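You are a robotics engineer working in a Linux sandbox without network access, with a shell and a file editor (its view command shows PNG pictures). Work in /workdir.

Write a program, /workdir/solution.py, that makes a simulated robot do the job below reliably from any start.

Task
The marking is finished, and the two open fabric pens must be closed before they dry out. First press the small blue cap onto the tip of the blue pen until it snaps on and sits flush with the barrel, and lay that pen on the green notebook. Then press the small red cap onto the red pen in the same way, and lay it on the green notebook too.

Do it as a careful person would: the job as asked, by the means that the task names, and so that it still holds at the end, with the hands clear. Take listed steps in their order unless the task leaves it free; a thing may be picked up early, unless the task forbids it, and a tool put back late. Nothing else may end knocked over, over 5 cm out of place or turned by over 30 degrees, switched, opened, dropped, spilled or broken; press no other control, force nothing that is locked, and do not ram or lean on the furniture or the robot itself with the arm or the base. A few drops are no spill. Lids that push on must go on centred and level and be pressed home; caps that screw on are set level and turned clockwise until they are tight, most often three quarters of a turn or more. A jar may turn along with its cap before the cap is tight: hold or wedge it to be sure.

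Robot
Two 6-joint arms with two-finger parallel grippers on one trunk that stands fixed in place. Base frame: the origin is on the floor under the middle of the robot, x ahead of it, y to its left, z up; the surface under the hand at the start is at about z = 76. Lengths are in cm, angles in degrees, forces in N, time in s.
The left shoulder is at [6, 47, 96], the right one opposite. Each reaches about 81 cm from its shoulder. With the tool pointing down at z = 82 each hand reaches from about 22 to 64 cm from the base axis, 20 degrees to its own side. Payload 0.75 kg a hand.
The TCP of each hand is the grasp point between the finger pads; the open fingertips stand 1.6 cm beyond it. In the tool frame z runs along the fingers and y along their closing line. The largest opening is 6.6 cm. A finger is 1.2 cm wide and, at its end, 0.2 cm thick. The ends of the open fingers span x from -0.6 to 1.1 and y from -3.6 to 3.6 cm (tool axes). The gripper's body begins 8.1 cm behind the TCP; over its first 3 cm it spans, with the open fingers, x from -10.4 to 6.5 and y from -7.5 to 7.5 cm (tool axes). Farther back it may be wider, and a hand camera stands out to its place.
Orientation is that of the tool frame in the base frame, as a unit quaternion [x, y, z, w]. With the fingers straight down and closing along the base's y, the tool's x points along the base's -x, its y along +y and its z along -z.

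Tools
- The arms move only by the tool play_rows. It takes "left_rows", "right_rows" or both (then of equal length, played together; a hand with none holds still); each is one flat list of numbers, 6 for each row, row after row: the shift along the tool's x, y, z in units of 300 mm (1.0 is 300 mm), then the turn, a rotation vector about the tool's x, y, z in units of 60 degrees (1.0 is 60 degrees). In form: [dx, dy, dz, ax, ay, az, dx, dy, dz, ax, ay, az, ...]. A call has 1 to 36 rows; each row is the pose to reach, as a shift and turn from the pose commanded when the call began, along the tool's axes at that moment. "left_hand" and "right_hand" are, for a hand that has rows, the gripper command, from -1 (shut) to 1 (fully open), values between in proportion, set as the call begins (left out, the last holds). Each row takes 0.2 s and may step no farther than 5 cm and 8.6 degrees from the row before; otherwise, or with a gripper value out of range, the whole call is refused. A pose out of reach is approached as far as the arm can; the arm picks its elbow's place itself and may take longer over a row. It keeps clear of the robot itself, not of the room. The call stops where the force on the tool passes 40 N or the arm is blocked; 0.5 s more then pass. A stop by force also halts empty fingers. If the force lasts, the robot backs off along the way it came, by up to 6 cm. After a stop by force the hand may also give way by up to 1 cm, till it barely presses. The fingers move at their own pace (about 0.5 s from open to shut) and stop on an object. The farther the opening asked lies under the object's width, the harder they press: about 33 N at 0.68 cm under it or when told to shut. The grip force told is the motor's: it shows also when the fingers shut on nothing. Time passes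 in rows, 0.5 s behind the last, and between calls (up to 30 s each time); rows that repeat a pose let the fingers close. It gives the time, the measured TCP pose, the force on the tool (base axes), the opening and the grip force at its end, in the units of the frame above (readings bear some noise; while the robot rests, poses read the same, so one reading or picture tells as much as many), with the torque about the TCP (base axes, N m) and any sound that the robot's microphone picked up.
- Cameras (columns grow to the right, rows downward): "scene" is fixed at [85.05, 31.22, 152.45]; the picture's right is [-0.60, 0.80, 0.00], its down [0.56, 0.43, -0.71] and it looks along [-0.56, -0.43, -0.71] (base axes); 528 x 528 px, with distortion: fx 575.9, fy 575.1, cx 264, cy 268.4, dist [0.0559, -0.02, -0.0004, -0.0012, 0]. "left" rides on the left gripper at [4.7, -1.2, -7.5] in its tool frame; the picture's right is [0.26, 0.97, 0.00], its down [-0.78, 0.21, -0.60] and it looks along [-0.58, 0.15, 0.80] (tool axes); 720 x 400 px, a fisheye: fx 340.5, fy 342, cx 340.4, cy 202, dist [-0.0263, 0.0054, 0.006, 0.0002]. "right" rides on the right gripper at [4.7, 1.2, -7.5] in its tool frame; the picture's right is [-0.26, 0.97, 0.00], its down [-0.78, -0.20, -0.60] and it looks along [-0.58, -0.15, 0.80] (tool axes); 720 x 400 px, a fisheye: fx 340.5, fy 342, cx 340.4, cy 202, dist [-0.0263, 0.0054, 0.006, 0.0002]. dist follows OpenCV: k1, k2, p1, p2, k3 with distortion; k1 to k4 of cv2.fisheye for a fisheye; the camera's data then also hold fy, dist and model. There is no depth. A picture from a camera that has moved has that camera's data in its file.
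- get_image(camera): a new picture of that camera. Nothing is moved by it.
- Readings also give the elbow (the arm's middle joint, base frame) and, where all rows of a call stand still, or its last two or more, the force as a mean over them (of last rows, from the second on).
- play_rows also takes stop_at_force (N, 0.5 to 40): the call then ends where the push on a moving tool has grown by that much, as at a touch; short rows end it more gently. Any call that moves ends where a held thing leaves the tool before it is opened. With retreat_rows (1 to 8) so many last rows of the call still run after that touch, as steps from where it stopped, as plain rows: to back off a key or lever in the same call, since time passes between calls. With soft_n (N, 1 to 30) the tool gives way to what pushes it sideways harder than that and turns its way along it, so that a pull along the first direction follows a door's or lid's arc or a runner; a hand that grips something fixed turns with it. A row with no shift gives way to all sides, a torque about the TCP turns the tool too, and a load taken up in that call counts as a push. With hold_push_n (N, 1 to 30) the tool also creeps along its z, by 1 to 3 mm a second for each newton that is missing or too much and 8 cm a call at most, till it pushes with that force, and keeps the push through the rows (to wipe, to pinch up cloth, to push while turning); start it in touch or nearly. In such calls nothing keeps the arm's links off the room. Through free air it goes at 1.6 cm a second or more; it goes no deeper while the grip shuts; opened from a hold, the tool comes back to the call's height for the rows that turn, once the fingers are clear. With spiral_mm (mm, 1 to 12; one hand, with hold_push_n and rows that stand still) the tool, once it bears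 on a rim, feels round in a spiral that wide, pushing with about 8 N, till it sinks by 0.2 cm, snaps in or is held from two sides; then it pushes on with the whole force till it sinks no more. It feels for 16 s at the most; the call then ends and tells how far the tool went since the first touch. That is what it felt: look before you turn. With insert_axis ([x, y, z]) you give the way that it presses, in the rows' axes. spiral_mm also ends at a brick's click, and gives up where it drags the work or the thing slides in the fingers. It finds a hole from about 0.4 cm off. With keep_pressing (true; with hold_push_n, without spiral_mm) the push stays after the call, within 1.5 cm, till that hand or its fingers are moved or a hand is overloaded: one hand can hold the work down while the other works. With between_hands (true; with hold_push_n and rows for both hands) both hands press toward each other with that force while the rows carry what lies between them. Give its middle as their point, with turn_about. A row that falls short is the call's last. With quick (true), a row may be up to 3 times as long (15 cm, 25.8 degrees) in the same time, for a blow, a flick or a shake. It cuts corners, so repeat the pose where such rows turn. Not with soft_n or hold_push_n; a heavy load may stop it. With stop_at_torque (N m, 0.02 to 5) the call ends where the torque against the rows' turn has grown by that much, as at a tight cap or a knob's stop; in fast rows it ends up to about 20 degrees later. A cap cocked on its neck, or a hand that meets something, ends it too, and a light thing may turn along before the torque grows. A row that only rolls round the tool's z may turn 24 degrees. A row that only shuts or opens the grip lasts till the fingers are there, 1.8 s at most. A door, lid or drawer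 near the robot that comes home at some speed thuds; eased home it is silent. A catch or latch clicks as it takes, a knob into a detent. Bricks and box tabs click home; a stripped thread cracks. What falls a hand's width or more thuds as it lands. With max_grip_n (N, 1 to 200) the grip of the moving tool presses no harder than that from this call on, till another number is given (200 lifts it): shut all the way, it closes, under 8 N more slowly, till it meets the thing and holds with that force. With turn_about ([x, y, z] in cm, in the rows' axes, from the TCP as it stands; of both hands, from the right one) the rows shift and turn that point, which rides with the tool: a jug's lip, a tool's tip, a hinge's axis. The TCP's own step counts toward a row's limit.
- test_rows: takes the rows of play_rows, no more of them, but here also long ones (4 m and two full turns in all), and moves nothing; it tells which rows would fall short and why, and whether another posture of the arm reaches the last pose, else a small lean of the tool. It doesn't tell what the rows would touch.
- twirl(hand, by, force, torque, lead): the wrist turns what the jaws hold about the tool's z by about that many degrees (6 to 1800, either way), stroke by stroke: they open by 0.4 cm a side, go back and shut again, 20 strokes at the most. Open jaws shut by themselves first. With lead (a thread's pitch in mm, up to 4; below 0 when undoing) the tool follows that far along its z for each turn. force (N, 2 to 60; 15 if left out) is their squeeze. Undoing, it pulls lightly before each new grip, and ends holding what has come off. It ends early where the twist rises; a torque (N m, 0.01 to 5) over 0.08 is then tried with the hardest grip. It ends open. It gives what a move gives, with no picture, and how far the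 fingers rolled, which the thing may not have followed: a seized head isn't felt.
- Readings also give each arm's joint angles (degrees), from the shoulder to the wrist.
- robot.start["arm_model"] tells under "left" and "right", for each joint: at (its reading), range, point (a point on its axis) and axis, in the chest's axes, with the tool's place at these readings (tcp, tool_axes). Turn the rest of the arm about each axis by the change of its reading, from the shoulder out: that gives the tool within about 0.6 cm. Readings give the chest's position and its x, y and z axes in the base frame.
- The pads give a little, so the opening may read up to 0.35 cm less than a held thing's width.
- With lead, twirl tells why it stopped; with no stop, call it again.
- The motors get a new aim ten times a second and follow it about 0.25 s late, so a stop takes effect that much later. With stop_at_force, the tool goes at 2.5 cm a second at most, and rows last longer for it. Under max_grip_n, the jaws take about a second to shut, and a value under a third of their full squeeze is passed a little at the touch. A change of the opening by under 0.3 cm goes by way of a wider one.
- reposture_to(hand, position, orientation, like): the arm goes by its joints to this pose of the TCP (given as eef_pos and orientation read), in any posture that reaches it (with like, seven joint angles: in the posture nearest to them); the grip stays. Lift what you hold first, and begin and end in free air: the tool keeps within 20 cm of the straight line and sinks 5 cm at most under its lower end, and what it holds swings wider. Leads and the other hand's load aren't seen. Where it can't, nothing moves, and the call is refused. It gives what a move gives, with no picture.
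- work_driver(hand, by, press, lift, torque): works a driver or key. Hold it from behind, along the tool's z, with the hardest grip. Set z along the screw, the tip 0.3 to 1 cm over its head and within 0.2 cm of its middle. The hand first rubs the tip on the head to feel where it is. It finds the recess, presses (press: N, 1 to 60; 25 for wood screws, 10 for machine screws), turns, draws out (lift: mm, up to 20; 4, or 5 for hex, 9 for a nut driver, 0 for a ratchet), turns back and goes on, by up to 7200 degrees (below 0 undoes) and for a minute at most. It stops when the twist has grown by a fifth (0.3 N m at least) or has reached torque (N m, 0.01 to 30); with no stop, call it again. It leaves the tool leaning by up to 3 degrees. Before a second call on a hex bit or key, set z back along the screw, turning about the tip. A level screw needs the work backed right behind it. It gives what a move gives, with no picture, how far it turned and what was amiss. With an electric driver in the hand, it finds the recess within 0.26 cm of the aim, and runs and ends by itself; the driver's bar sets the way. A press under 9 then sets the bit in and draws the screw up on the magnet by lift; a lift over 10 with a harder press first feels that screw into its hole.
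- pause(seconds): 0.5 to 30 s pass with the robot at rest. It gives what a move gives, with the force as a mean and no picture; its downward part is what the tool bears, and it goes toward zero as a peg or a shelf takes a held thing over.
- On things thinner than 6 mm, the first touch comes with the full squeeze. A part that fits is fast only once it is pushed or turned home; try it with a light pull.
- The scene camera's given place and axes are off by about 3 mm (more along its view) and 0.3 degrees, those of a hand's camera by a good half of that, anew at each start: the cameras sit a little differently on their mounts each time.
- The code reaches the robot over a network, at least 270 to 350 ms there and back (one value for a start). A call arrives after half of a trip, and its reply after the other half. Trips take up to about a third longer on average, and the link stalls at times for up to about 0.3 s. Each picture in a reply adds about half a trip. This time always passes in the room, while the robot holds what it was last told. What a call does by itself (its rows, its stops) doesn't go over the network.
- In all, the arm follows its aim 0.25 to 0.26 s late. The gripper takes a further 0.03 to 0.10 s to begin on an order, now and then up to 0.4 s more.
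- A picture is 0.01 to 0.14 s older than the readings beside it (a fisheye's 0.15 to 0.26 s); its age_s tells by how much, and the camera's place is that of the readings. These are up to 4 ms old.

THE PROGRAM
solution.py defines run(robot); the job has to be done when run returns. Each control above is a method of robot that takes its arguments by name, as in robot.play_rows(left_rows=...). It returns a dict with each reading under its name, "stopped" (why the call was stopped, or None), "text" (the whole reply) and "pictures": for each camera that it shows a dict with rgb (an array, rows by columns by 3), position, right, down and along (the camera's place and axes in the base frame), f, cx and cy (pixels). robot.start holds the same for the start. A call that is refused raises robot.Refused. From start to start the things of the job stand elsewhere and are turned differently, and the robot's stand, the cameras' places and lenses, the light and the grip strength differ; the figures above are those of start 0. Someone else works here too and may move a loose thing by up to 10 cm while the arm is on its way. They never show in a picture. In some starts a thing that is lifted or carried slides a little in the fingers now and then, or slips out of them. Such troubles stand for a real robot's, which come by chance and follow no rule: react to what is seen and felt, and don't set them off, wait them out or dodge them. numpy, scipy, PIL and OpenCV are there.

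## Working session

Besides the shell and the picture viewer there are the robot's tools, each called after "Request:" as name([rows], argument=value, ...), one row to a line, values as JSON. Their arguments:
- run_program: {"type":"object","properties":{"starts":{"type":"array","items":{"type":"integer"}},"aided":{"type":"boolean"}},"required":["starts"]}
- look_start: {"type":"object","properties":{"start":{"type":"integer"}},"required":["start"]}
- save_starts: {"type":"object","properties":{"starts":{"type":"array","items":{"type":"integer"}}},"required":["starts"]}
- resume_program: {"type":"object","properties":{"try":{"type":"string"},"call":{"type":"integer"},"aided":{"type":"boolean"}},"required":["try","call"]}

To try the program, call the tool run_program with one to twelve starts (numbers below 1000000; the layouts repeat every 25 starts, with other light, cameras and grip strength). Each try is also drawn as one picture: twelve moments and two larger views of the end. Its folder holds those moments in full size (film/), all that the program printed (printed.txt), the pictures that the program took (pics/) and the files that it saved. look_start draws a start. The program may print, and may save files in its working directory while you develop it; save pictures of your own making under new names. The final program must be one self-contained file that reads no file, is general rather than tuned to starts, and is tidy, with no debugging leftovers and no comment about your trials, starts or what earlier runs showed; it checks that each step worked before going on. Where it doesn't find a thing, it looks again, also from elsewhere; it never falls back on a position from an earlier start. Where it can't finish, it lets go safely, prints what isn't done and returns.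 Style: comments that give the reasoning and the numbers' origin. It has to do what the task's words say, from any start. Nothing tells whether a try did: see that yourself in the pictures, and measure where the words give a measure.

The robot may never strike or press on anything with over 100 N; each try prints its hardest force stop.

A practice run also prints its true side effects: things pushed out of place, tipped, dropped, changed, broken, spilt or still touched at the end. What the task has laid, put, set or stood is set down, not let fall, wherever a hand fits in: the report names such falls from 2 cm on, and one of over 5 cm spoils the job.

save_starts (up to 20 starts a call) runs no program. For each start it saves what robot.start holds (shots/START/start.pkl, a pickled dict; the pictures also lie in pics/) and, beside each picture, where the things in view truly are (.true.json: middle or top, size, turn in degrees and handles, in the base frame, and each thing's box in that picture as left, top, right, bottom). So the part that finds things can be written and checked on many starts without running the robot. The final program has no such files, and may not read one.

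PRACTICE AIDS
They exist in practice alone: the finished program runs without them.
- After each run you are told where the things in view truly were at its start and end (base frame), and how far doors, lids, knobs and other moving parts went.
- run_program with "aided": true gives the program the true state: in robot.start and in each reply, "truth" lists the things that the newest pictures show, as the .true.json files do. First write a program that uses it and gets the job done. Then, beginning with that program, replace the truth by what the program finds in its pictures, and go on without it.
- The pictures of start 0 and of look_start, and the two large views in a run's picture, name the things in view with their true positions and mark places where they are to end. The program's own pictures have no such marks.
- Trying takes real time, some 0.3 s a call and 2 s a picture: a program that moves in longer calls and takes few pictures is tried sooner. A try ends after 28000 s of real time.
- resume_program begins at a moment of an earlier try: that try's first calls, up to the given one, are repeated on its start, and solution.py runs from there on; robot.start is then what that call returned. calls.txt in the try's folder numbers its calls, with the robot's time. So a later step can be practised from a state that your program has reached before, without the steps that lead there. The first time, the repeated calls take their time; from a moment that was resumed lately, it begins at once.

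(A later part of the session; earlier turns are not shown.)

```bash
cd /workdir; mkdir -p dev; cat > dev/lay.py <<'E'
import json,pickle,sys
for s in range(40):
    d=pickle.load(open(f'shots/{s}/start.pkl','rb'))
    seen={}
    for c in ['scene','left','right']:
        t=json.load(open(f'shots/{s}/pics/000_{c}.true.json'))
        for o in t['things']:
            if o['name'] in('pattern weight','pocket welt piece'): continue
            seen[(o['name'][:4],tuple(o['centre'][:2]),o.get('yaw'))]=1
    p=d['pictures']['scene']
    print(s,sorted(seen),p['position'],p['rgb'].shape,p['f'],[ (d['pictures'][h]['rgb'].shape,d['pictures'][h]['f']) for h in ('left','right')])
E
python3 dev/lay.py; python3 -c "
import cv2,scipy,numpy;print(cv2.__version__,scipy.__version__,numpy.__version__)"
```

```text
0 [('blue', (41.3, 13.7), -3.0), ('note', (51.8, -14.4), 76.0), ('pen ', (31.0, -7.0), -90.0), ('pen ', (37.0, -7.0), -90.0), ('red ', (33.3, 13.7), -3.0)] [ 85.05  31.22 152.45] (528, 528, 3) 575.9 [((400, 720, 3), 340.5), ((400, 720, 3), 340.5)]
1 [('blue', (41.3, 18.7), -3.0), ('note', (48.3, -4.6), 173.0), ('pen ', (31.0, -2.0), -90.0), ('pen ', (37.0, -2.0), -90.0), ('red ', (33.3, 18.7), -3.0)] [ 99.98  -0.23 136.72] (528, 528, 3) 666.6 [((400, 720, 3), 340.5), ((400, 720, 3), 340.5)]
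2 [('blue', (41.3, 13.7), -3.0), ('note', (52.5, -16.3), 87.0), ('pen ', (31.0, -7.0), -90.0), ('pen ', (37.0, -7.0), -90.0), ('red ', (33.3, 13.7), -3.0)] [-17.52  49.35 135.05] (528, 528, 3) 682.5 [((400, 720, 3), 340.5), ((400, 720, 3), 340.5)]
3 [('blue', (41.3, 8.7), -3.0), ('note', (53.4, -20.6), -74.0), ('pen ', (31.0, -12.0), -90.0), ('pen ', (37.0, -12.0), -90.0), ('red ', (33.3, 8.7), -3.0)] [ 95.09  36.02 136.75] (528, 528, 3) 530.1 [((400, 720, 3), 340.5), ((400, 720, 3), 340.5)]
4 [('blue', (41.3, 13.7), -3.0), ('note', (47.4, -10.8), -180.0), ('pen ', (31.0, -7.0), -90.0), ('pen ', (37.0, -7.0), -90.0), ('red ', (33.3, 13.7), -3.0)] [-17.46  50.55 132.98] (528, 528, 3) 672.0 [((400, 720, 3), 340.5), ((400, 720, 3), 340.5)]
5 [('blue', (74.2, -40.7), -48.0), ('note', (63.6, -68.2), -128.0), ('pen ', (52.3, -48.1), -135.0), ('pen ', (56.6, -52.3), -135.0), ('red ', (68.6, -35.0), -48.0)] [126.43  -5.76 138.55] (528, 528, 3) 473.3 [((400, 720, 3), 340.5), ((400, 720, 3), 340.5)]
6 [('blue', (41.3, 8.7), -3.0), ('note', (53.5, -19.6), -101.0), ('pen ', (31.0, -12.0), -90.0), ('pen ', (37.0, -12.0), -90.0), ('red ', (33.3, 8.7), -3.0)] [ 83.18  28.31 154.03] (528, 528, 3) 544.4 [((400, 720, 3), 340.5), ((400, 720, 3), 340.5)]
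7 [('blue', (41.3, 13.7), -3.0), ('note', (49.0, -4.9), 180.0), ('pen ', (31.0, -7.0), -90.0), ('pen ', (37.0, -7.0), -90.0), ('red ', (33.3, 13.7), -3.0)] [ 75.57  55.86 132.1 ] (528, 528, 3) 634.6 [((400, 720, 3), 340.5), ((400, 720, 3), 340.5)]
8 [('blue', (41.3, 13.7), -3.0), ('note', (50.0, -15.3), -92.0), ('pen ', (31.0, -7.0), -90.0), ('pen ', (37.0, -7.0), -90.0), ('red ', (33.3, 13.7), -3.0)] [-37.52  62.97 161.55] (528, 528, 3) 705.5 [((400, 720, 3), 340.5), ((400, 720, 3), 340.5)]
9 [('blue', (41.3, 13.7), -3.0), ('note', (48.0, -17.6), -95.0), ('pen ', (31.0, -7.0), -90.0), ('pen ', (37.0, -7.0), -90.0), ('red ', (33.3, 13.7), -3.0)] [-16.44  50.08 134.96] (528, 528, 3) 681.9 [((400, 720, 3), 340.5), ((400, 720, 3), 340.5)]
10 [('blue', (46.3, 8.7), -3.0), ('note', (55.6, -20.6), 98.0), ('pen ', (36.0, -12.0), -90.0), ('pen ', (42.0, -12.0), -90.0), ('red ', (38.3, 8.7), -3.0)] [102.92 -45.88 185.57] (528, 528, 3) 705.5 [((400, 720, 3), 340.5), ((400, 720, 3), 340.5)]
11 [('blue', (46.3, 18.7), -3.0), ('note', (43.8, -18.8), 21.0), ('pen ', (36.0, -2.0), -90.0), ('pen ', (42.0, -2.0), -90.0), ('red ', (38.3, 18.7), -3.0)] [ 85.32 -51.89 136.59] (528, 528, 3) 576.4 [((400, 720, 3), 340.5), ((400, 720, 3), 340.5)]
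12 [('blue', (41.3, 8.7), -3.0), ('note', (50.1, -18.0), 0.0), ('pen ', (31.0, -12.0), -90.0), ('pen ', (37.0, -12.0), -90.0), ('red ', (33.3, 8.7), -3.0)] [ 91.59  34.95 131.69] (528, 528, 3) 571.0 [((400, 720, 3), 340.5), ((400, 720, 3), 340.5)]
13 [('blue', (41.3, 3.7), -3.0), ('note', (48.5, -19.1), 4.0), ('pen ', (31.0, -17.0), -90.0), ('pen ', (37.0, -17.0), -90.0), ('red ', (33.3, 3.7), -3.0)] [125.21 -18.08 160.85] (528, 528, 3) 705.5 [((400, 720, 3), 340.5), ((400, 720, 3), 340.5)]
14 [('blue', (41.3, 13.7), -3.0), ('note', (50.1, -14.4), 94.0), ('pen ', (31.0, -7.0), -90.0), ('pen ', (37.0, -7.0), -90.0), ('red ', (33.3, 13.7), -3.0)] [ 74.28  35.99 155.16] (528, 528, 3) 576.7 [((400, 720, 3), 340.5), ((400, 720, 3), 340.5)]
15 [('blue', (46.3, 8.7), -3.0), ('note', (55.3, -20.8), -83.0), ('pen ', (36.0, -12.0), -90.0), ('pen ', (42.0, -12.0), -90.0), ('red ', (38.3, 8.7), -3.0)] [110.26 -12.12 136.79] (528, 528, 3) 632.9 [((400, 720, 3), 340.5), ((400, 720, 3), 340.5)]
16 [('blue', (41.3, 13.7), -3.0), ('note', (51.4, -15.4), -77.0), ('pen ', (31.0, -7.0), -90.0), ('pen ', (37.0, -7.0), -90.0), ('red ', (33.3, 13.7), -3.0)] [108.04   1.06 135.27] (528, 528, 3) 674.3 [((400, 720, 3), 340.5), ((400, 720, 3), 340.5)]
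17 [('blue', (41.3, 13.7), -3.0), ('note', (49.0, -18.2), -90.0), ('pen ', (31.0, -7.0), -90.0), ('pen ', (37.0, -7.0), -90.0), ('red ', (33.3, 13.7), -3.0)] [ -5.22  40.38 153.53] (528, 528, 3) 627.1 [((400, 720, 3), 340.5), ((400, 720, 3), 340.5)]
18 [('blue', (46.3, 8.7), -3.0), ('note', (60.6, -19.4), -78.0), ('pen ', (36.0, -12.0), -90.0), ('pen ', (42.0, -12.0), -90.0), ('red ', (38.3, 8.7), -3.0)] [ 96.23 -15.84 158.69] (528, 528, 3) 525.0 [((400, 720, 3), 340.5), ((400, 720, 3), 340.5)]
19 [('blue', (41.3, 13.7), -3.0), ('note', (51.3, -13.9), 82.0), ('pen ', (31.0, -7.0), -90.0), ('pen ', (37.0, -7.0), -90.0), ('red ', (33.3, 13.7), -3.0)] [102.21  24.68 134.89] (528, 528, 3) 634.2 [((400, 720, 3), 340.5), ((400, 720, 3), 340.5)]
20 [('blue', (41.3, 13.7), -3.0), ('note', (40.5, -20.4), -178.0), ('pen ', (31.0, -7.0), -90.0), ('pen ', (37.0, -7.0), -90.0), ('red ', (33.3, 13.7), -3.0)] [-15.11  34.59 150.31] (528, 528, 3) 705.5 [((400, 720, 3), 340.5), ((400, 720, 3), 340.5)]
21 [('blue', (41.3, 8.7), -3.0), ('note', (51.4, -20.8), 99.0), ('pen ', (31.0, -12.0), -90.0), ('pen ', (37.0, -12.0), -90.0), ('red ', (33.3, 8.7), -3.0)] [ 98.1   34.59 184.89] (528, 528, 3) 705.5 [((400, 720, 3), 340.5), ((400, 720, 3), 340.5)]
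22 [('blue', (41.3, 3.7), -3.0), ('note', (51.6, -24.2), 76.0), ('pen ', (31.0, -17.0), -90.0), ('pen ', (37.0, -17.0), -90.0), ('red ', (33.3, 3.7), -3.0)] [107.95   3.51 185.13] (528, 528, 3) 705.5 [((400, 720, 3), 340.5), ((400, 720, 3), 340.5)]
23 [('blue', (41.3, 18.7), -3.0), ('note', (48.0, -4.9), -3.0), ('pen ', (31.0, -2.0), -90.0), ('pen ', (37.0, -2.0), -90.0), ('red ', (33.3, 18.7), -3.0)] [ 93.22  19.08 142.95] (528, 528, 3) 700.0 [((400, 720, 3), 340.5), ((400, 720, 3), 340.5)]
24 [('blue', (46.3, 8.7), -3.0), ('note', (56.2, -22.1), 86.0), ('pen ', (36.0, -12.0), -90.0), ('pen ', (42.0, -12.0), -90.0), ('red ', (38.3, 8.7), -3.0)] [109.99  13.81 133.32] (528, 528, 3) 619.3 [((400, 720, 3), 340.5), ((400, 720, 3), 340.5)]
25 [('blue', (41.3, 13.7), -3.0), ('note', (51.8, -14.4), 76.0), ('pen ', (31.0, -7.0), -90.0), ('pen ', (37.0, -7.0), -90.0), ('red ', (33.3, 13.7), -3.0)] [ 95.88  28.48 143.11] (528, 528, 3) 596.6 [((400, 720, 3), 340.5), ((400, 720, 3), 340.5)]
26 [('blue', (41.3, 18.7), -3.0), ('note', (48.3, -4.6), 173.0), ('pen ', (31.0, -2.0), -90.0), ('pen ', (37.0, -2.0), -90.0), ('red ', (33.3, 18.7), -3.0)] [102.12  11.74 134.94] (528, 528, 3) 615.5 [((400, 720, 3), 340.5), ((400, 720, 3), 340.5)]
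27 [('blue', (41.3, 13.7), -3.0), ('note', (52.5, -16.3), 87.0), ('pen ', (31.0, -7.0), -90.0), ('pen ', (37.0, -7.0), -90.0), ('red ', (33.3, 13.7), -3.0)] [ 87.84  47.25 136.36] (528, 528, 3) 553.4 [((400, 720, 3), 340.5), ((400, 720, 3), 340.5)]
28 [('blue', (41.3, 8.7), -3.0), ('note', (53.4, -20.6), -74.0), ('pen ', (31.0, -12.0), -90.0), ('pen ', (37.0, -12.0), -90.0), ('red ', (33.3, 8.7), -3.0)] [ 85.33  18.72 157.62] (528, 528, 3) 558.0 [((400, 720, 3), 340.5), ((400, 720, 3), 340.5)]
29 [('blue', (41.3, 13.7), -3.0), ('note', (47.4, -10.8), -180.0), ('pen ', (31.0, -7.0), -90.0), ('pen ', (37.0, -7.0), -90.0), ('red ', (33.3, 13.7), -3.0)] [ 77.12  57.19 181.76] (528, 528, 3) 705.5 [((400, 720, 3), 340.5), ((400, 720, 3), 340.5)]
30 [('blue', (74.3, -40.6), -48.0), ('note', (63.6, -68.2), -128.0), ('pen ', (52.3, -48.1), -135.0), ('pen ', (56.6, -52.3), -135.0), ('red ', (68.6, -35.0), -48.0)] [128.89 -11.37 137.96] (528, 528, 3) 473.4 [((400, 720, 3), 340.5), ((400, 720, 3), 340.5)]
31 [('blue', (41.3, 8.7), -3.0), ('note', (53.5, -19.6), -101.0), ('pen ', (31.0, -12.0), -90.0), ('pen ', (37.0, -12.0), -90.0), ('red ', (33.3, 8.7), -3.0)] [112.69  -8.65 184.93] (528, 528, 3) 705.5 [((400, 720, 3), 340.5), ((400, 720, 3), 340.5)]
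32 [('blue', (41.3, 13.7), -3.0), ('note', (49.0, -4.9), 180.0), ('pen ', (31.0, -7.0), -90.0), ('pen ', (37.0, -7.0), -90.0), ('red ', (33.3, 13.7), -3.0)] [ 77.77  14.11 157.02] (528, 528, 3) 664.9 [((400, 720, 3), 340.5), ((400, 720, 3), 340.5)]
33 [('blue', (41.3, 13.7), -3.0), ('note', (50.0, -15.3), -92.0), ('pen ', (31.0, -7.0), -90.0), ('pen ', (37.0, -7.0), -90.0), ('red ', (33.3, 13.7), -3.0)] [-14.36  44.1  143.61] (528, 528, 3) 690.1 [((400, 720, 3), 340.5), ((400, 720, 3), 340.5)]
34 [('blue', (41.3, 13.7), -3.0), ('note', (48.0, -17.6), -95.0), ('pen ', (31.0, -7.0), -90.0), ('pen ', (37.0, -7.0), -90.0), ('red ', (33.3, 13.7), -3.0)] [ 73.16  30.85 157.52] (528, 528, 3) 608.0 [((400, 720, 3), 340.5), ((400, 720, 3), 340.5)]
35 [('blue', (46.3, 8.7), -3.0), ('note', (55.6, -20.6), 98.0), ('pen ', (36.0, -12.0), -90.0), ('pen ', (42.0, -12.0), -90.0), ('red ', (38.3, 8.7), -3.0)] [106.92   2.33 141.62] (528, 528, 3) 675.3 [((400, 720, 3), 340.5), ((400, 720, 3), 340.5)]
36 [('blue', (46.3, 18.7), -3.0), ('note', (43.8, -18.8), 21.0), ('pen ', (36.0, -2.0), -90.0), ('pen ', (42.0, -2.0), -90.0), ('red ', (38.3, 18.7), -3.0)] [111.41 -15.6  181.37] (528, 528, 3) 705.5 [((400, 720, 3), 340.5), ((400, 720, 3), 340.5)]
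37 [('blue', (41.3, 8.7), -3.0), ('note', (50.1, -18.0), 0.0), ('pen ', (31.0, -12.0), -90.0), ('pen ', (37.0, -12.0), -90.0), ('red ', (33.3, 8.7), -3.0)] [ 71.44 -62.46 138.61] (528, 528, 3) 575.4 [((400, 720, 3), 340.5), ((400, 720, 3), 340.5)]
38 [('blue', (41.3, 3.7), -3.0), ('note', (48.5, -19.1), 4.0), ('pen ', (31.0, -17.0), -90.0), ('pen ', (37.0, -17.0), -90.0), ('red ', (33.3, 3.7), -3.0)] [130.94 -83.48 187.84] (528, 528, 3) 705.5 [((400, 720, 3), 340.5), ((400, 720, 3), 340.5)]
39 [('blue', (41.3, 13.7), -3.0), ('note', (50.1, -14.4), 94.0), ('pen ', (31.0, -7.0), -90.0), ('pen ', (37.0, -7.0), -90.0), ('red ', (33.3, 13.7), -3.0)] [ 92.39 -26.38 146.01] (528, 528, 3) 550.1 [((400, 720, 3), 340.5), ((400, 720, 3), 340.5)]
4.12.0 1.16.1 2.3.5
```

```bash
cd /workdir; cat > dev/mont.py <<'E'
import sys,cv2,numpy as np
def mont(ims,cols,out,scale=1):
    ims=[cv2.imread(i) if isinstance(i,str) else i for i in ims]
    ims=[cv2.resize(i,None,fx=scale,fy=scale,interpolation=cv2.INTER_AREA if scale<1 else cv2.INTER_CUBIC) for i in ims]
    h=max(i.shape[0] for i in ims);w=max(i.shape[1] for i in ims)
    rows=(len(ims)+cols-1)//cols
    M=np.zeros((rows*h,cols*w,3),np.uint8)
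    for k,i in enumerate(ims):
        M[k//cols*h:k//cols*h+i.shape[0],k%cols*w:k%cols*w+i.shape[1]]=i
    cv2.imwrite(out,M)
if __name__=='__main__':
    mont(sys.argv[4:],int(sys.argv[2]),sys.argv[1],float(sys.argv[3]))
E
python3 dev/mont.py /tmp/m.png 4 0.8 shots/{1,2,3,5,8,10,11,13,17,20,30,38}/pics/000_scene.png
python3 dev/mont.py /tmp/m2.png 2 1 shots/{1,5,17}/pics/000_{left,right}.png
```

```text
(no output)
```

View /tmp/m.png

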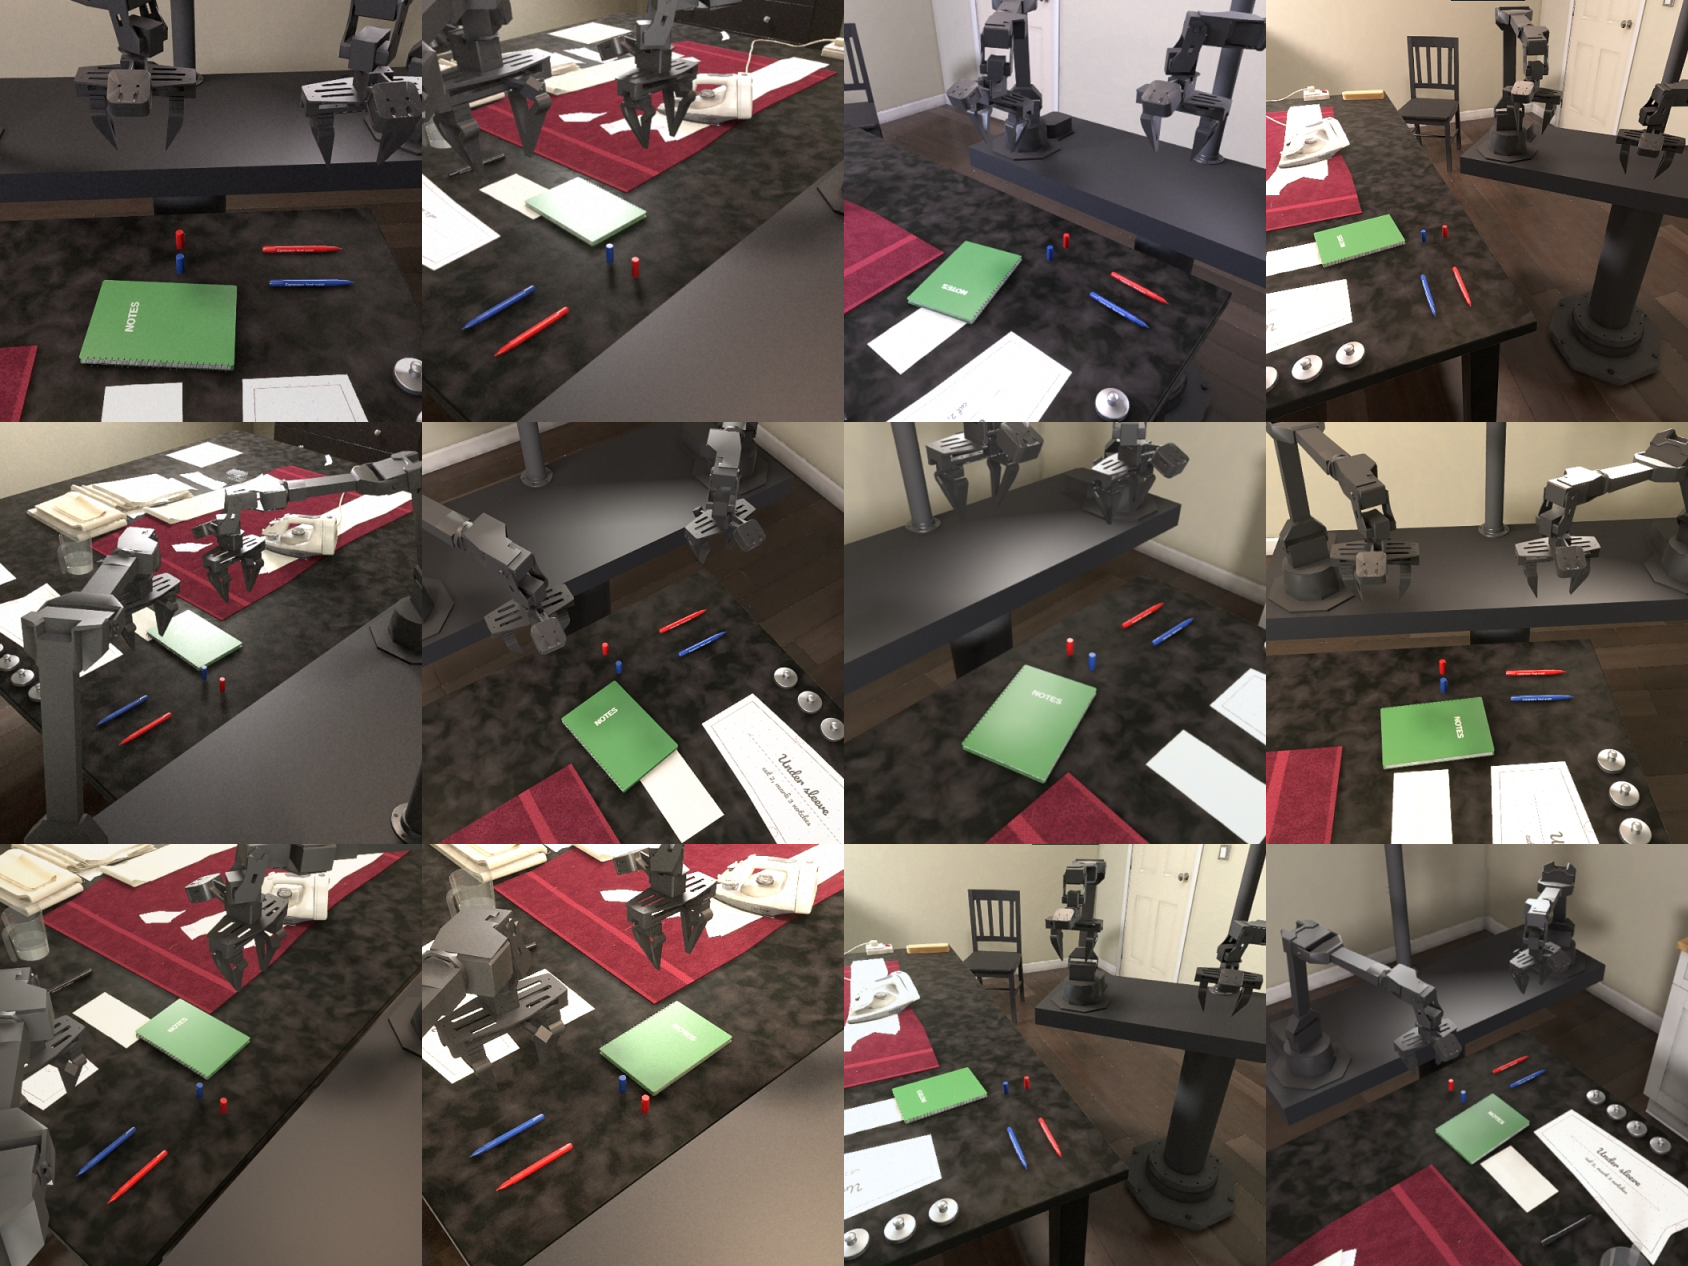

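View /tmp/m2.png

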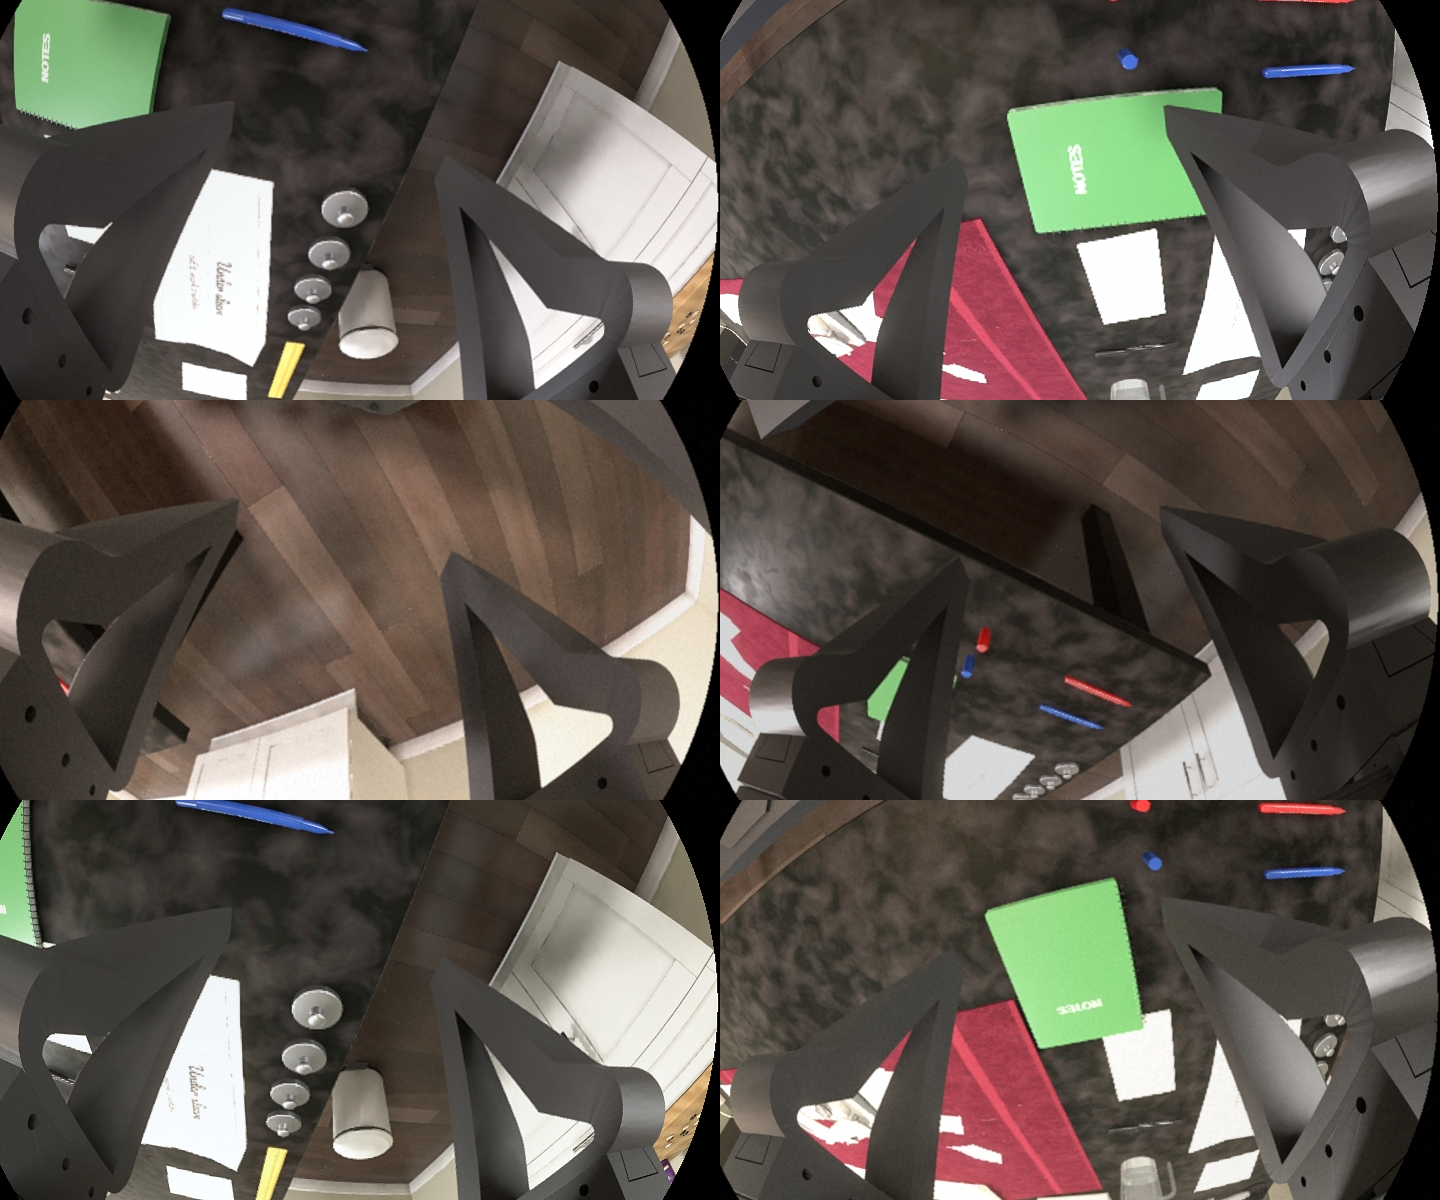

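```bash
cd /workdir; python3 -c "
import cv2,sys
sys.path.insert(0,'dev')
from mont import mont
a=cv2.imread('shots/1/pics/000_left.png')[0:70,210:380]
b=cv2.imread('shots/1/pics/000_scene.png')[280:370,200:450]
c=cv2.imread('shots/5/pics/000_right.png')[215:340,230:430]
d=cv2.imread('shots/23/pics/000_scene.png')[270:450,200:480]
mont([a,b,c,d],2,'/tmp/m.png',3)
"; cat shots/5/pics/000_scene.true.json
```

```text
{"time_s": 0.0, "things": [{"name": "blue fabric pen", "centre": [74.2, -40.7, 76.5], "size": [1.1, 1.0, 13.5], "yaw": -48.0, "tilt": 90, "foot_top_z": [75.8, 77.2], "box": [193, 343, 212, 396]}, {"name": "notebook", "centre": [63.6, -68.2, 76.7], "size": [15.5, 21.0, 1.3], "yaw": -128.0, "tilt": 0, "foot_top_z": [76.0, 77.4], "box": [59, 268, 174, 334]}, {"name": "red fabric pen", "centre": [68.6, -35.0, 76.5], "size": [1.1, 1.0, 13.5], "yaw": -48.0, "tilt": 90, "foot_top_z": [75.8, 77.2], "box": [233, 334, 257, 383]}, {"name": "pen cap", "centre": [52.3, -48.1, 77.7], "size": [1.3, 1.3, 3.4], "yaw": -135.0, "tilt": 0, "foot_top_z": [76.0, 79.4], "box": [220, 281, 227, 297]}, {"name": "pen cap", "centre": [56.6, -52.3, 77.7], "size": [1.3, 1.3, 3.4], "yaw": -135.0, "tilt": 0, "foot_top_z": [76.0, 79.4], "box": [194, 287, 201, 303]}]}
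```

View /tmp/m.png

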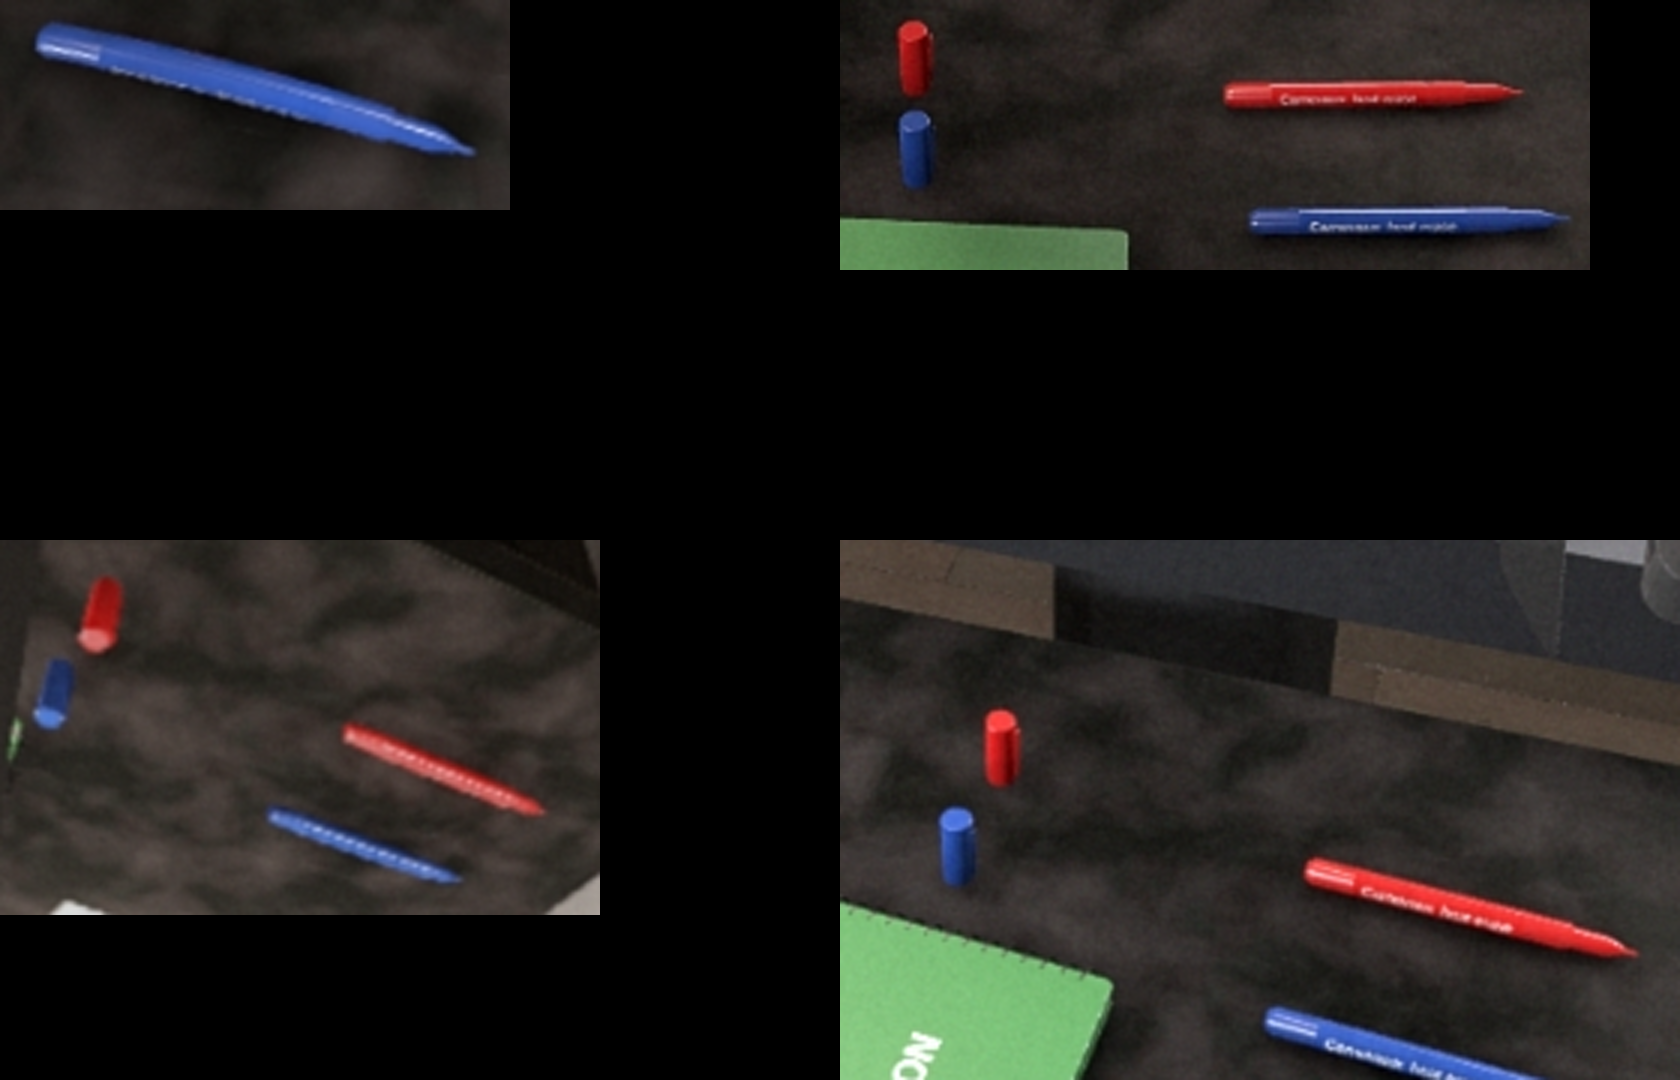

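```bash
cd /workdir
cat > dev/base.py <<'E'
import numpy as np, cv2, pickle, time
from scipy.spatial.transform import Rotation as Rot
np.set_printoptions(precision=2,suppress=True,linewidth=160)
def unit(v):
    v=np.asarray(v,float); return v/np.linalg.norm(v)
def rv(R): return Rot.from_matrix(R).as_rotvec(degrees=True)
def rm(v): return Rot.from_rotvec(np.asarray(v,float),degrees=True).as_matrix()
def frame(z,x):
    z=unit(z); x=np.asarray(x,float); x=unit(x-z*(x@z)); return np.column_stack([x,np.cross(z,x),z])
DOWN=frame([0,0,-1],[-1,0,0])
class Bot:
    def __init__(s,robot):
        s.r=robot; s.last=robot.start; s.log=[]; s.keep('start',robot.start)
        s.cmd={h:s.pose(h) for h in('left','right')}
    def keep(s,tag,rep):
        s.log.append((tag,dict(rep),{h:c for h,c in getattr(s,'cmd',{}).items()},{k:v for k,v in s.last.items() if k!='pictures'}))
    def save(s): pickle.dump(s.log,open('log.pkl','wb'))
    def pose(s,h): return np.array(s.last[h+'_eef_pos'],float),Rot.from_quat(s.last[h+'_orientation']).as_matrix()
    def move(s,tag='',step=3.5,turn=7.5,hold=0,grip={},opts={},quiet=False,**goals):
        n=1
        for h,(p,R) in goals.items():
            p0,R0=s.cmd[h]; n=max(n,int(np.ceil(np.linalg.norm(np.array(p)-p0)/step)),int(np.ceil(np.linalg.norm(rv(R0.T@R))/turn)))
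        a={}
        for h,(p,R) in goals.items():
            p0,R0=s.cmd[h]; d=np.r_[R0.T@(np.array(p)-p0)/30,rv(R0.T@R)/60]
            a[h+'_rows']=[float(x) for k in range(1,n+1+hold) for x in d*min(k,n)/n]
            if h in grip: a[h+'_hand']=grip[h]
        rep=s.r.play_rows(**a,**opts); s.last=rep
        for h,(p,R) in goals.items(): s.cmd[h]=(np.array(p,float),R)
        s.keep(tag,rep)
        if not quiet:
          for h in goals:
            p,R=s.pose(h)
            print(f"{rep['t']:.1f} {tag} {h[0]} at",p,'err',p-s.cmd[h][0],rv(R@s.cmd[h][1].T),'F',rep[h+'_force'],'w',rep[h+'_grip_width'],rep[h+'_finger_force'],rep['stopped'] or '',rep.get('sound') or '')
        return rep
    def pic(s,c,tag=''):
        rep=s.r.get_image(camera=c); s.keep(tag or 'pic',rep); return rep['pictures'][c]
def thing(rep,name):
    t=rep['truth']; t=t['things'] if isinstance(t,dict) else t
    return [o for o in t if name in o['name']]
E
cat > dev/e1.py <<'E'
def run(robot):
    b=Bot(robot)
    print([m for m in dir(robot) if not m.startswith('_')])
    print(type(robot.start['truth']))
    RL=frame([0,0,-1],[0.052,1,0]); RR=frame([0,0,-1],[0,-1,0])
    r=b.move('a',left=([41.3,13.7,92],RL),right=([37,-17,92],RR))
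    print(r['text']); print(r.keys(), r.get('pictures',{}).keys())
    r=robot.get_image(camera='left'); print(r['text'],r.keys())
    b.keep('p',r)
    for z in (86,82,79.5):
        b.move('d',left=([41.3,13.7,z],RL),hold=1); b.pic('left')
    b.move('same',left=([41.3,13.7,79.5],RL),hold=5)
    for d in ([.2,0,0],[.4,0,0],[.6,0,0],[1,0,0],[.6,0,0],[.3,0,0],[0,0,0],[0,0,.3],[0,0,.6],[0,0,1],[0,0,.5],[0,0,0]):
        b.move('s',left=(np.array([41.3,13.7,79.5])+d,RL))
    b.pic('left')
    b.move('u',left=([35,25,92],RL),right=([37,-7,92],RR)); b.pic('right')
    for z in (86,82,79.5):
        b.move('d',right=([37,-7,z],RR),hold=1); b.pic('right')
    b.pic('scene')
    b.move('c',left=b.cmd['left'],grip={'left':-0.7},hold=4); b.pic('left')
    b.move('c',left=b.cmd['left'],grip={'left':-1},hold=4); b.pic('left')
    b.save()
E
cat dev/base.py dev/e1.py > solution.py
```

```text
(no output)
```

Request:
run_program(starts=[0], aided=true)

```text
start 0: the program ran to its end; ended at 37 s after 35 calls; force stops 0; side effects: none; picture: runs/003_start0/film.png
truly, at the start (base frame, cm): blue fabric pen middle [41.3, 13.7, 76.5], turned -3.0 degrees; notebook middle [51.8, -14.4, 76.7], turned 76.0 degrees; red fabric pen middle [33.3, 13.7, 76.5], turned -3.0 degrees; pen cap middle [37.0, -7.0, 77.7], turned -90.0 degrees; pen cap middle [31.0, -7.0, 77.7], turned -90.0 degrees; pocket welt piece middle [67.0, -12.0, 76.1], its own corners [[58.0, -7.0, 76.0], [58.0, -16.9, 76.0], [75.9, -17.1, 76.1], [76.0, -7.1, 76.0]], 100% lying open; pattern weight middle [59.0, 23.5, 77.5], turned -90.0 degrees
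truly, at the end (base frame, cm): blue fabric pen middle [41.3, 13.7, 76.5], turned -3.0 degrees; notebook middle [51.8, -14.4, 76.7], turned 76.0 degrees; red fabric pen middle [33.3, 13.7, 76.5], turned -3.0 degrees; pen cap middle [37.0, -7.0, 77.7], turned -90.0 degrees; pen cap middle [31.0, -7.0, 77.7], turned -90.0 degrees; pattern weight middle [59.0, 23.5, 77.5], turned -90.0 degrees; pocket welt piece middle [67.0, -12.0, 76.1], its own corners [[58.0, -7.0, 76.0], [58.0, -16.9, 76.0], [75.9, -17.1, 76.1], [76.0, -7.1, 76.0]], 100% lying open; pattern weight middle [66.5, 23.7, 77.5], turned -70.0 degrees; pattern weight middle [74.0, 23.3, 77.5], turned -50.0 degrees
ken', 'truth', 'pictures'])
5.2 d l at [41.39 13.51 86.87] err [ 0.09 -0.19  0.87] [-0.74 -0.39  0.22] F [2.7, -2.9, 6.3] w 6.59 0.1  
7.0 d l at [41.52 13.42 82.83] err [ 0.22 -0.28  0.83] [-0.74 -0.39  0.22] F [3.8, -2.7, 6.2] w 6.59 0.1  
8.7 d l at [41.56 13.36 80.33] err [ 0.26 -0.34  0.83] [-0.74 -0.39  0.22] F [3.7, -2.7, 5.7] w 6.59 0.0  
11.1 same l at [41.52 13.4  80.24] err [ 0.22 -0.3   0.74] [-0.66 -0.31  0.22] F [1.6, -1.8, 5.4] w 6.59 0.1  
12.2 s l at [41.53 13.5  80.04] err [ 0.03 -0.2   0.54] [-0.49 -0.15  0.22] F [-9.8, 8.8, 2.5] w 6.59 0.2  
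13.2 s l at [41.61 13.59 79.93] err [-0.09 -0.11  0.43] [-0.4   0.09  0.22] F [-14.1, 12.3, 1.9] w 6.59 0.1  
14.2 s l at [41.78 13.61 79.89] err [-0.12 -0.09  0.39] [-0.4   0.09  0.22] F [-15.1, 12.4, 1.3] w 6.59 0.1  
15.2 s l at [42.17 13.68 79.89] err [-0.13 -0.02  0.39] [-0.4   0.09  0.22] F [-15.2, 13.2, 1.9] w 6.59 0.0  
16.1 s l at [42.12 13.61 79.88] err [ 0.22 -0.09  0.38] [-0.4   0.09  0.06] F [5.5, -3.3, 4.2] w 6.59 0.1  
17.1 s l at [41.82 13.66 79.6 ] err [ 0.22 -0.04  0.1 ] [-0.24  0.25  0.06] F [8.7, -6.1, 1.5] w 6.59 0.1  
18.1 s l at [41.49 13.75 79.27] err [ 0.19  0.05 -0.23] [0.09 0.4  0.06] F [10.3, -8.0, -1.1] w 6.59 0.1  
19.1 s l at [41.35 13.71 79.25] err [ 0.05  0.01 -0.55] [0.17 0.48 0.22] F [5.3, -4.0, -2.6] w 6.59 0.1  
20.1 s l at [41.27 13.79 79.27] err [-0.03  0.09 -0.83] [0.34 0.8  0.06] F [5.9, -6.4, -4.9] w 6.59 0.1  
21.1 s l at [41.19 13.85 79.28] err [-0.11  0.15 -1.22] [0.59 0.88 0.22] F [11.8, -10.6, -7.8] w 6.59 0.1  
22.1 s l at [41.21 13.8  79.28] err [-0.09  0.1  -0.72] [0.42 0.72 0.22] F [13.3, -11.5, -3.4] w 6.59 0.1  
23.1 s l at [41.34 13.71 79.2 ] err [ 0.04  0.01 -0.3 ] [0.09 0.4  0.22] F [9.4, -7.9, -0.9] w 6.59 0.0  
25.6 u l at [35.2  24.74 91.39] err [ 0.2  -0.26 -0.61] [0.01 0.32 0.06] F [12.4, -11.2, -2.6] w 6.59 0.0  
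25.6 u r at [37.04 -7.2  92.27] err [ 0.04 -0.2   0.27] [-0.24 -0.24 -0.16] F [-13.4, -18.1, -3.0] w 6.59 0.1  
27.5 d r at [37.25 -6.87 86.79] err [0.25 0.13 0.79] [ 0.32 -0.49 -0.16] F [3.4, 4.2, 5.4] w 6.59 0.0  
29.3 d r at [37.31 -6.75 82.87] err [0.31 0.25 0.87] [ 0.32 -0.49  0.  ] F [3.4, 3.1, 4.9] w 6.59 0.1  
31.0 d r at [37.35 -6.69 80.36] err [0.35 0.31 0.86] [ 0.41 -0.57  0.  ] F [2.9, 3.4, 4.8] w 6.59 0.1  
34.1 c l at [35.02 24.95 91.43] err [ 0.02 -0.05 -0.57] [0.26 0.56 0.22] F [7.9, -5.2, -4.3] w 1.01 0.0  
36.6 c l at [34.99 24.98 91.44] err [-0.01 -0.02 -0.56] [0.26 0.56 0.22] F [10.4, -9.0, -1.9] w 0.0 24.5
```

```bash
cd /workdir; ls runs/003_start0 runs/003_start0/pics; head -50 runs/003_start0/printed.txt | cut -c1-600
```

```text
runs/003_start0:
calls.txt
film
film.png
log.pkl
pics
printed.txt
solution.py

runs/003_start0/pics:
000_left.json
000_left.png
000_right.json
000_right.png
000_scene.json
000_scene.png
002_left.json
002_left.png
005_left.json
005_left.png
007_left.json
007_left.png
009_left.json
009_left.png
026_left.json
026_left.png
028_right.json
028_right.png
031_right.json
031_right.png
033_right.json
033_right.png
035_right.json
035_right.png
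036_scene.json
036_scene.png
038_left.json
038_left.png
040_left.json
040_left.png
['Refused', 'start']
<class 'list'>
3.3 a l at [41.02 13.84 92.39] err [-0.28  0.14  0.39] [-0.16  0.17  0.22] F [-15.1, 12.9, -2.0] w 6.59 0.0  
3.3 a r at [ 37.25 -16.98  92.64] err [0.25 0.02 0.64] [ 0.24 -0.73 -0.49] F [0.0, -1.7, 3.3] w 6.59 0.0  
t: 3.3
left_eef_pos: [41.02, 13.84, 92.39]
left_orientation: [0.724, 0.69, -0.002, 0.0]
left_force: [-15.1, 12.9, -2.0]
left_moment: [0.2, 0.16, 0.01]
left_grip_width: 6.59
left_finger_force: 0.0
left_joint angles: [43.3, 27.6, 0.0, 76.9, 0.2, 75.6, -49.5]
left_elbow: [19.89, 33.81, 119.81]
right_eef_pos: [37.25, -16.98, 92.64]
right_orientation: [-0.704, 0.71, -0.003, 0.006]
right_force: [0.0, -1.7, 3.3]
right_moment: [-0.05, -0.01, 0.0]
right_grip_width: 6.59
right_finger_force: 0.0
right_joint angles: [44.0, 17.8, 0.0, 91.9, -0.3, 69.6, -45.4]
right_elbow: [16.7, -36.7, 122.69]
left joints allow a turn about the tool's z of: [120.0, -220.0]
right joints allow a turn about the tool's z of: [220.0, -130.0]
chest position: [-0.01, -0.01, 96.0]
chest axes: [[1.0, 0.0, 0.0], [0.0, 1.0, 0.0], [0.0, 0.0, 1.0]]
dict_keys(['stopped', 'text', 't', 'left_eef_pos', 'left_orientation', 'left_force', 'left_moment', 'left_grip_width', 'left_finger_force', 'left_joint angles', 'left_elbow', 'right_eef_pos', 'right_orientation', 'right_force', 'right_moment', 'right_grip_width', 'right_finger_force', 'right_joint angles', 'right_elbow', "left joints allow a turn about the tool's z of", "right joints allow a turn about the tool's z of", 'chest position', 'chest axes', 'truth', 'pictures']) dict_keys([])
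taken dict_keys(['stopped', 'text', 'taken', 'truth', 'pictures'])
5.2 d l at [41.39 13.51 86.87] err [ 0.09 -0.19  0.87] [-0.74 -0.39  0.22] F [2.7, -2.9, 6.3] w 6.59 0.1  
7.0 d l at [41.52 13.42 82.83] err [ 0.22 -0.28  0.83] [-0.74 -0.39  0.22] F [3.8, -2.7, 6.2] w 6.59 0.1  
8.7 d l at [41.56 13.36 80.33] err [ 0.26 -0.34  0.83] [-0.74 -0.39  0.22] F [3.7, -2.7, 5.7] w 6.59 0.0  
11.1 same l at [41.52 13.4  80.24] err [ 0.22 -0.3   0.74] [-0.66 -0.31  0.22] F [1.6, -1.8, 5.4] w 6.59 0.1  
12.2 s l at [41.53 13.5  80.04] err [ 0.03 -0.2   0.54] [-0.49 -0.15  0.22] F [-9.8, 8.8, 2.5] w 6.59 0.2  
13.2 s l at [41.61 13.59 79.93] err [-0.09 -0.11  0.43] [-0.4   0.09  0.22] F [-14.1, 12.3, 1.9] w 6.59 0.1  
14.2 s l at [41.78 13.61 79.89] err [-0.12 -0.09  0.39] [-0.4   0.09  0.22] F [-15.1, 12.4, 1.3] w 6.59 0.1  
15.2 s l at [42.17 13.68 79.89] err [-0.13 -0.02  0.39] [-0.4   0.09  0.22] F [-15.2, 13.2, 1.9] w 6.59 0.0  
16.1 s l at [42.12 13.61 79.88] err [ 0.22 -0.09  0.38] [-0.4   0.09  0.06] F [5.5, -3.3, 4.2] w 6.59 0.1  
17.1 s l at [41.82 13.66 79.6 ] err [ 0.22 -0.04  0.1 ] [-0.24  0.25  0.06] F [8.7, -6.1, 1.5] w 6.59 0.1  
18.1 s l at [41.49 13.75 79.27] err [ 0.19  0.05 -0.23] [0.09 0.4  0.06] F [10.3, -8.0, -1.1] w 6.59 0.1  
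19.1 s l at [41.35 13.71 79.25] err [ 0.05  0.01 -0.55] [0.17 0.48 0.22] F [5.3, -4.0, -2.6] w 6.59 0.1  
20.1 s l at [41.27 13.79 79.27] err [-0.03  0.09 -0.83] [0.34 0.8  0.06] F [5.9, -6.4, -4.9] w 6.59 0.1  
21.1 s l at [41.19 13.85 79.28] err [-0.11  0.15 -1.22] [0.59 0.88 0.22] F [11.8, -10.6, -7.8] w 6.59 0.1  
22.1 s l at [41.21 13.8  79.28] err [-0.09  0.1  -0.72] [0.42 0.72 0.22] F [13.3, -11.5, -3.4] w 6.59 0.1  
23.1 s l at [41.34 13.71 79.2 ] err [ 0.04  0.01 -0.3 ] [0.09 0.4  0.22] F [9.4, -7.9, -0.9] w 6.59 0.0  
25.6 u l at [35.2  24.74 91.39] err [ 0.2  -0.26 -0.61] [0.01 0.32 0.06] F [12.4, -11.2, -2.6] w 6.59 0.0  
25.6 u r at [37.04 -7.2  92.27] err [ 0.04 -0.2   0.27] [-0.24 -0.24 -0.16] F [-13.4, -18.1, -3.0] w 6.59 0.1  
27.5 d r at [37.25 -6.87 86.79] err [0.25 0.13 0.79] [ 0.32 -0.49 -0.16] F [3.4, 4.2, 5.4] w 6.59 0.0  
29.3 d r at [37.31 -6.75 82.87] err [0.31 0.25 0.87] [ 0.32 -0.49  0.  ] F [3.4, 3.1, 4.9] w 6.59 0.1  
31.0 d r at [37.35 -6.69 80.36] err [0.35 0.31 0.86] [ 0.41 -0.57  0.  ] F [2.9, 3.4, 4.8] w 6.59 0.1  
34.1 c l at [35.02 24.95 91.43] err [ 0.02 -0.05 -0.57] [0.26 0.56 0.22] F [7.9, -5.2, -4.3] w 1.01 0.0  
36.6 c l at [34.99 24.98 91.44] err [-0.01 -0.02 -0.56] [0.26 0.56 0.22] F [10.4, -9.0, -1.9] w 0.0 24.5  
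```

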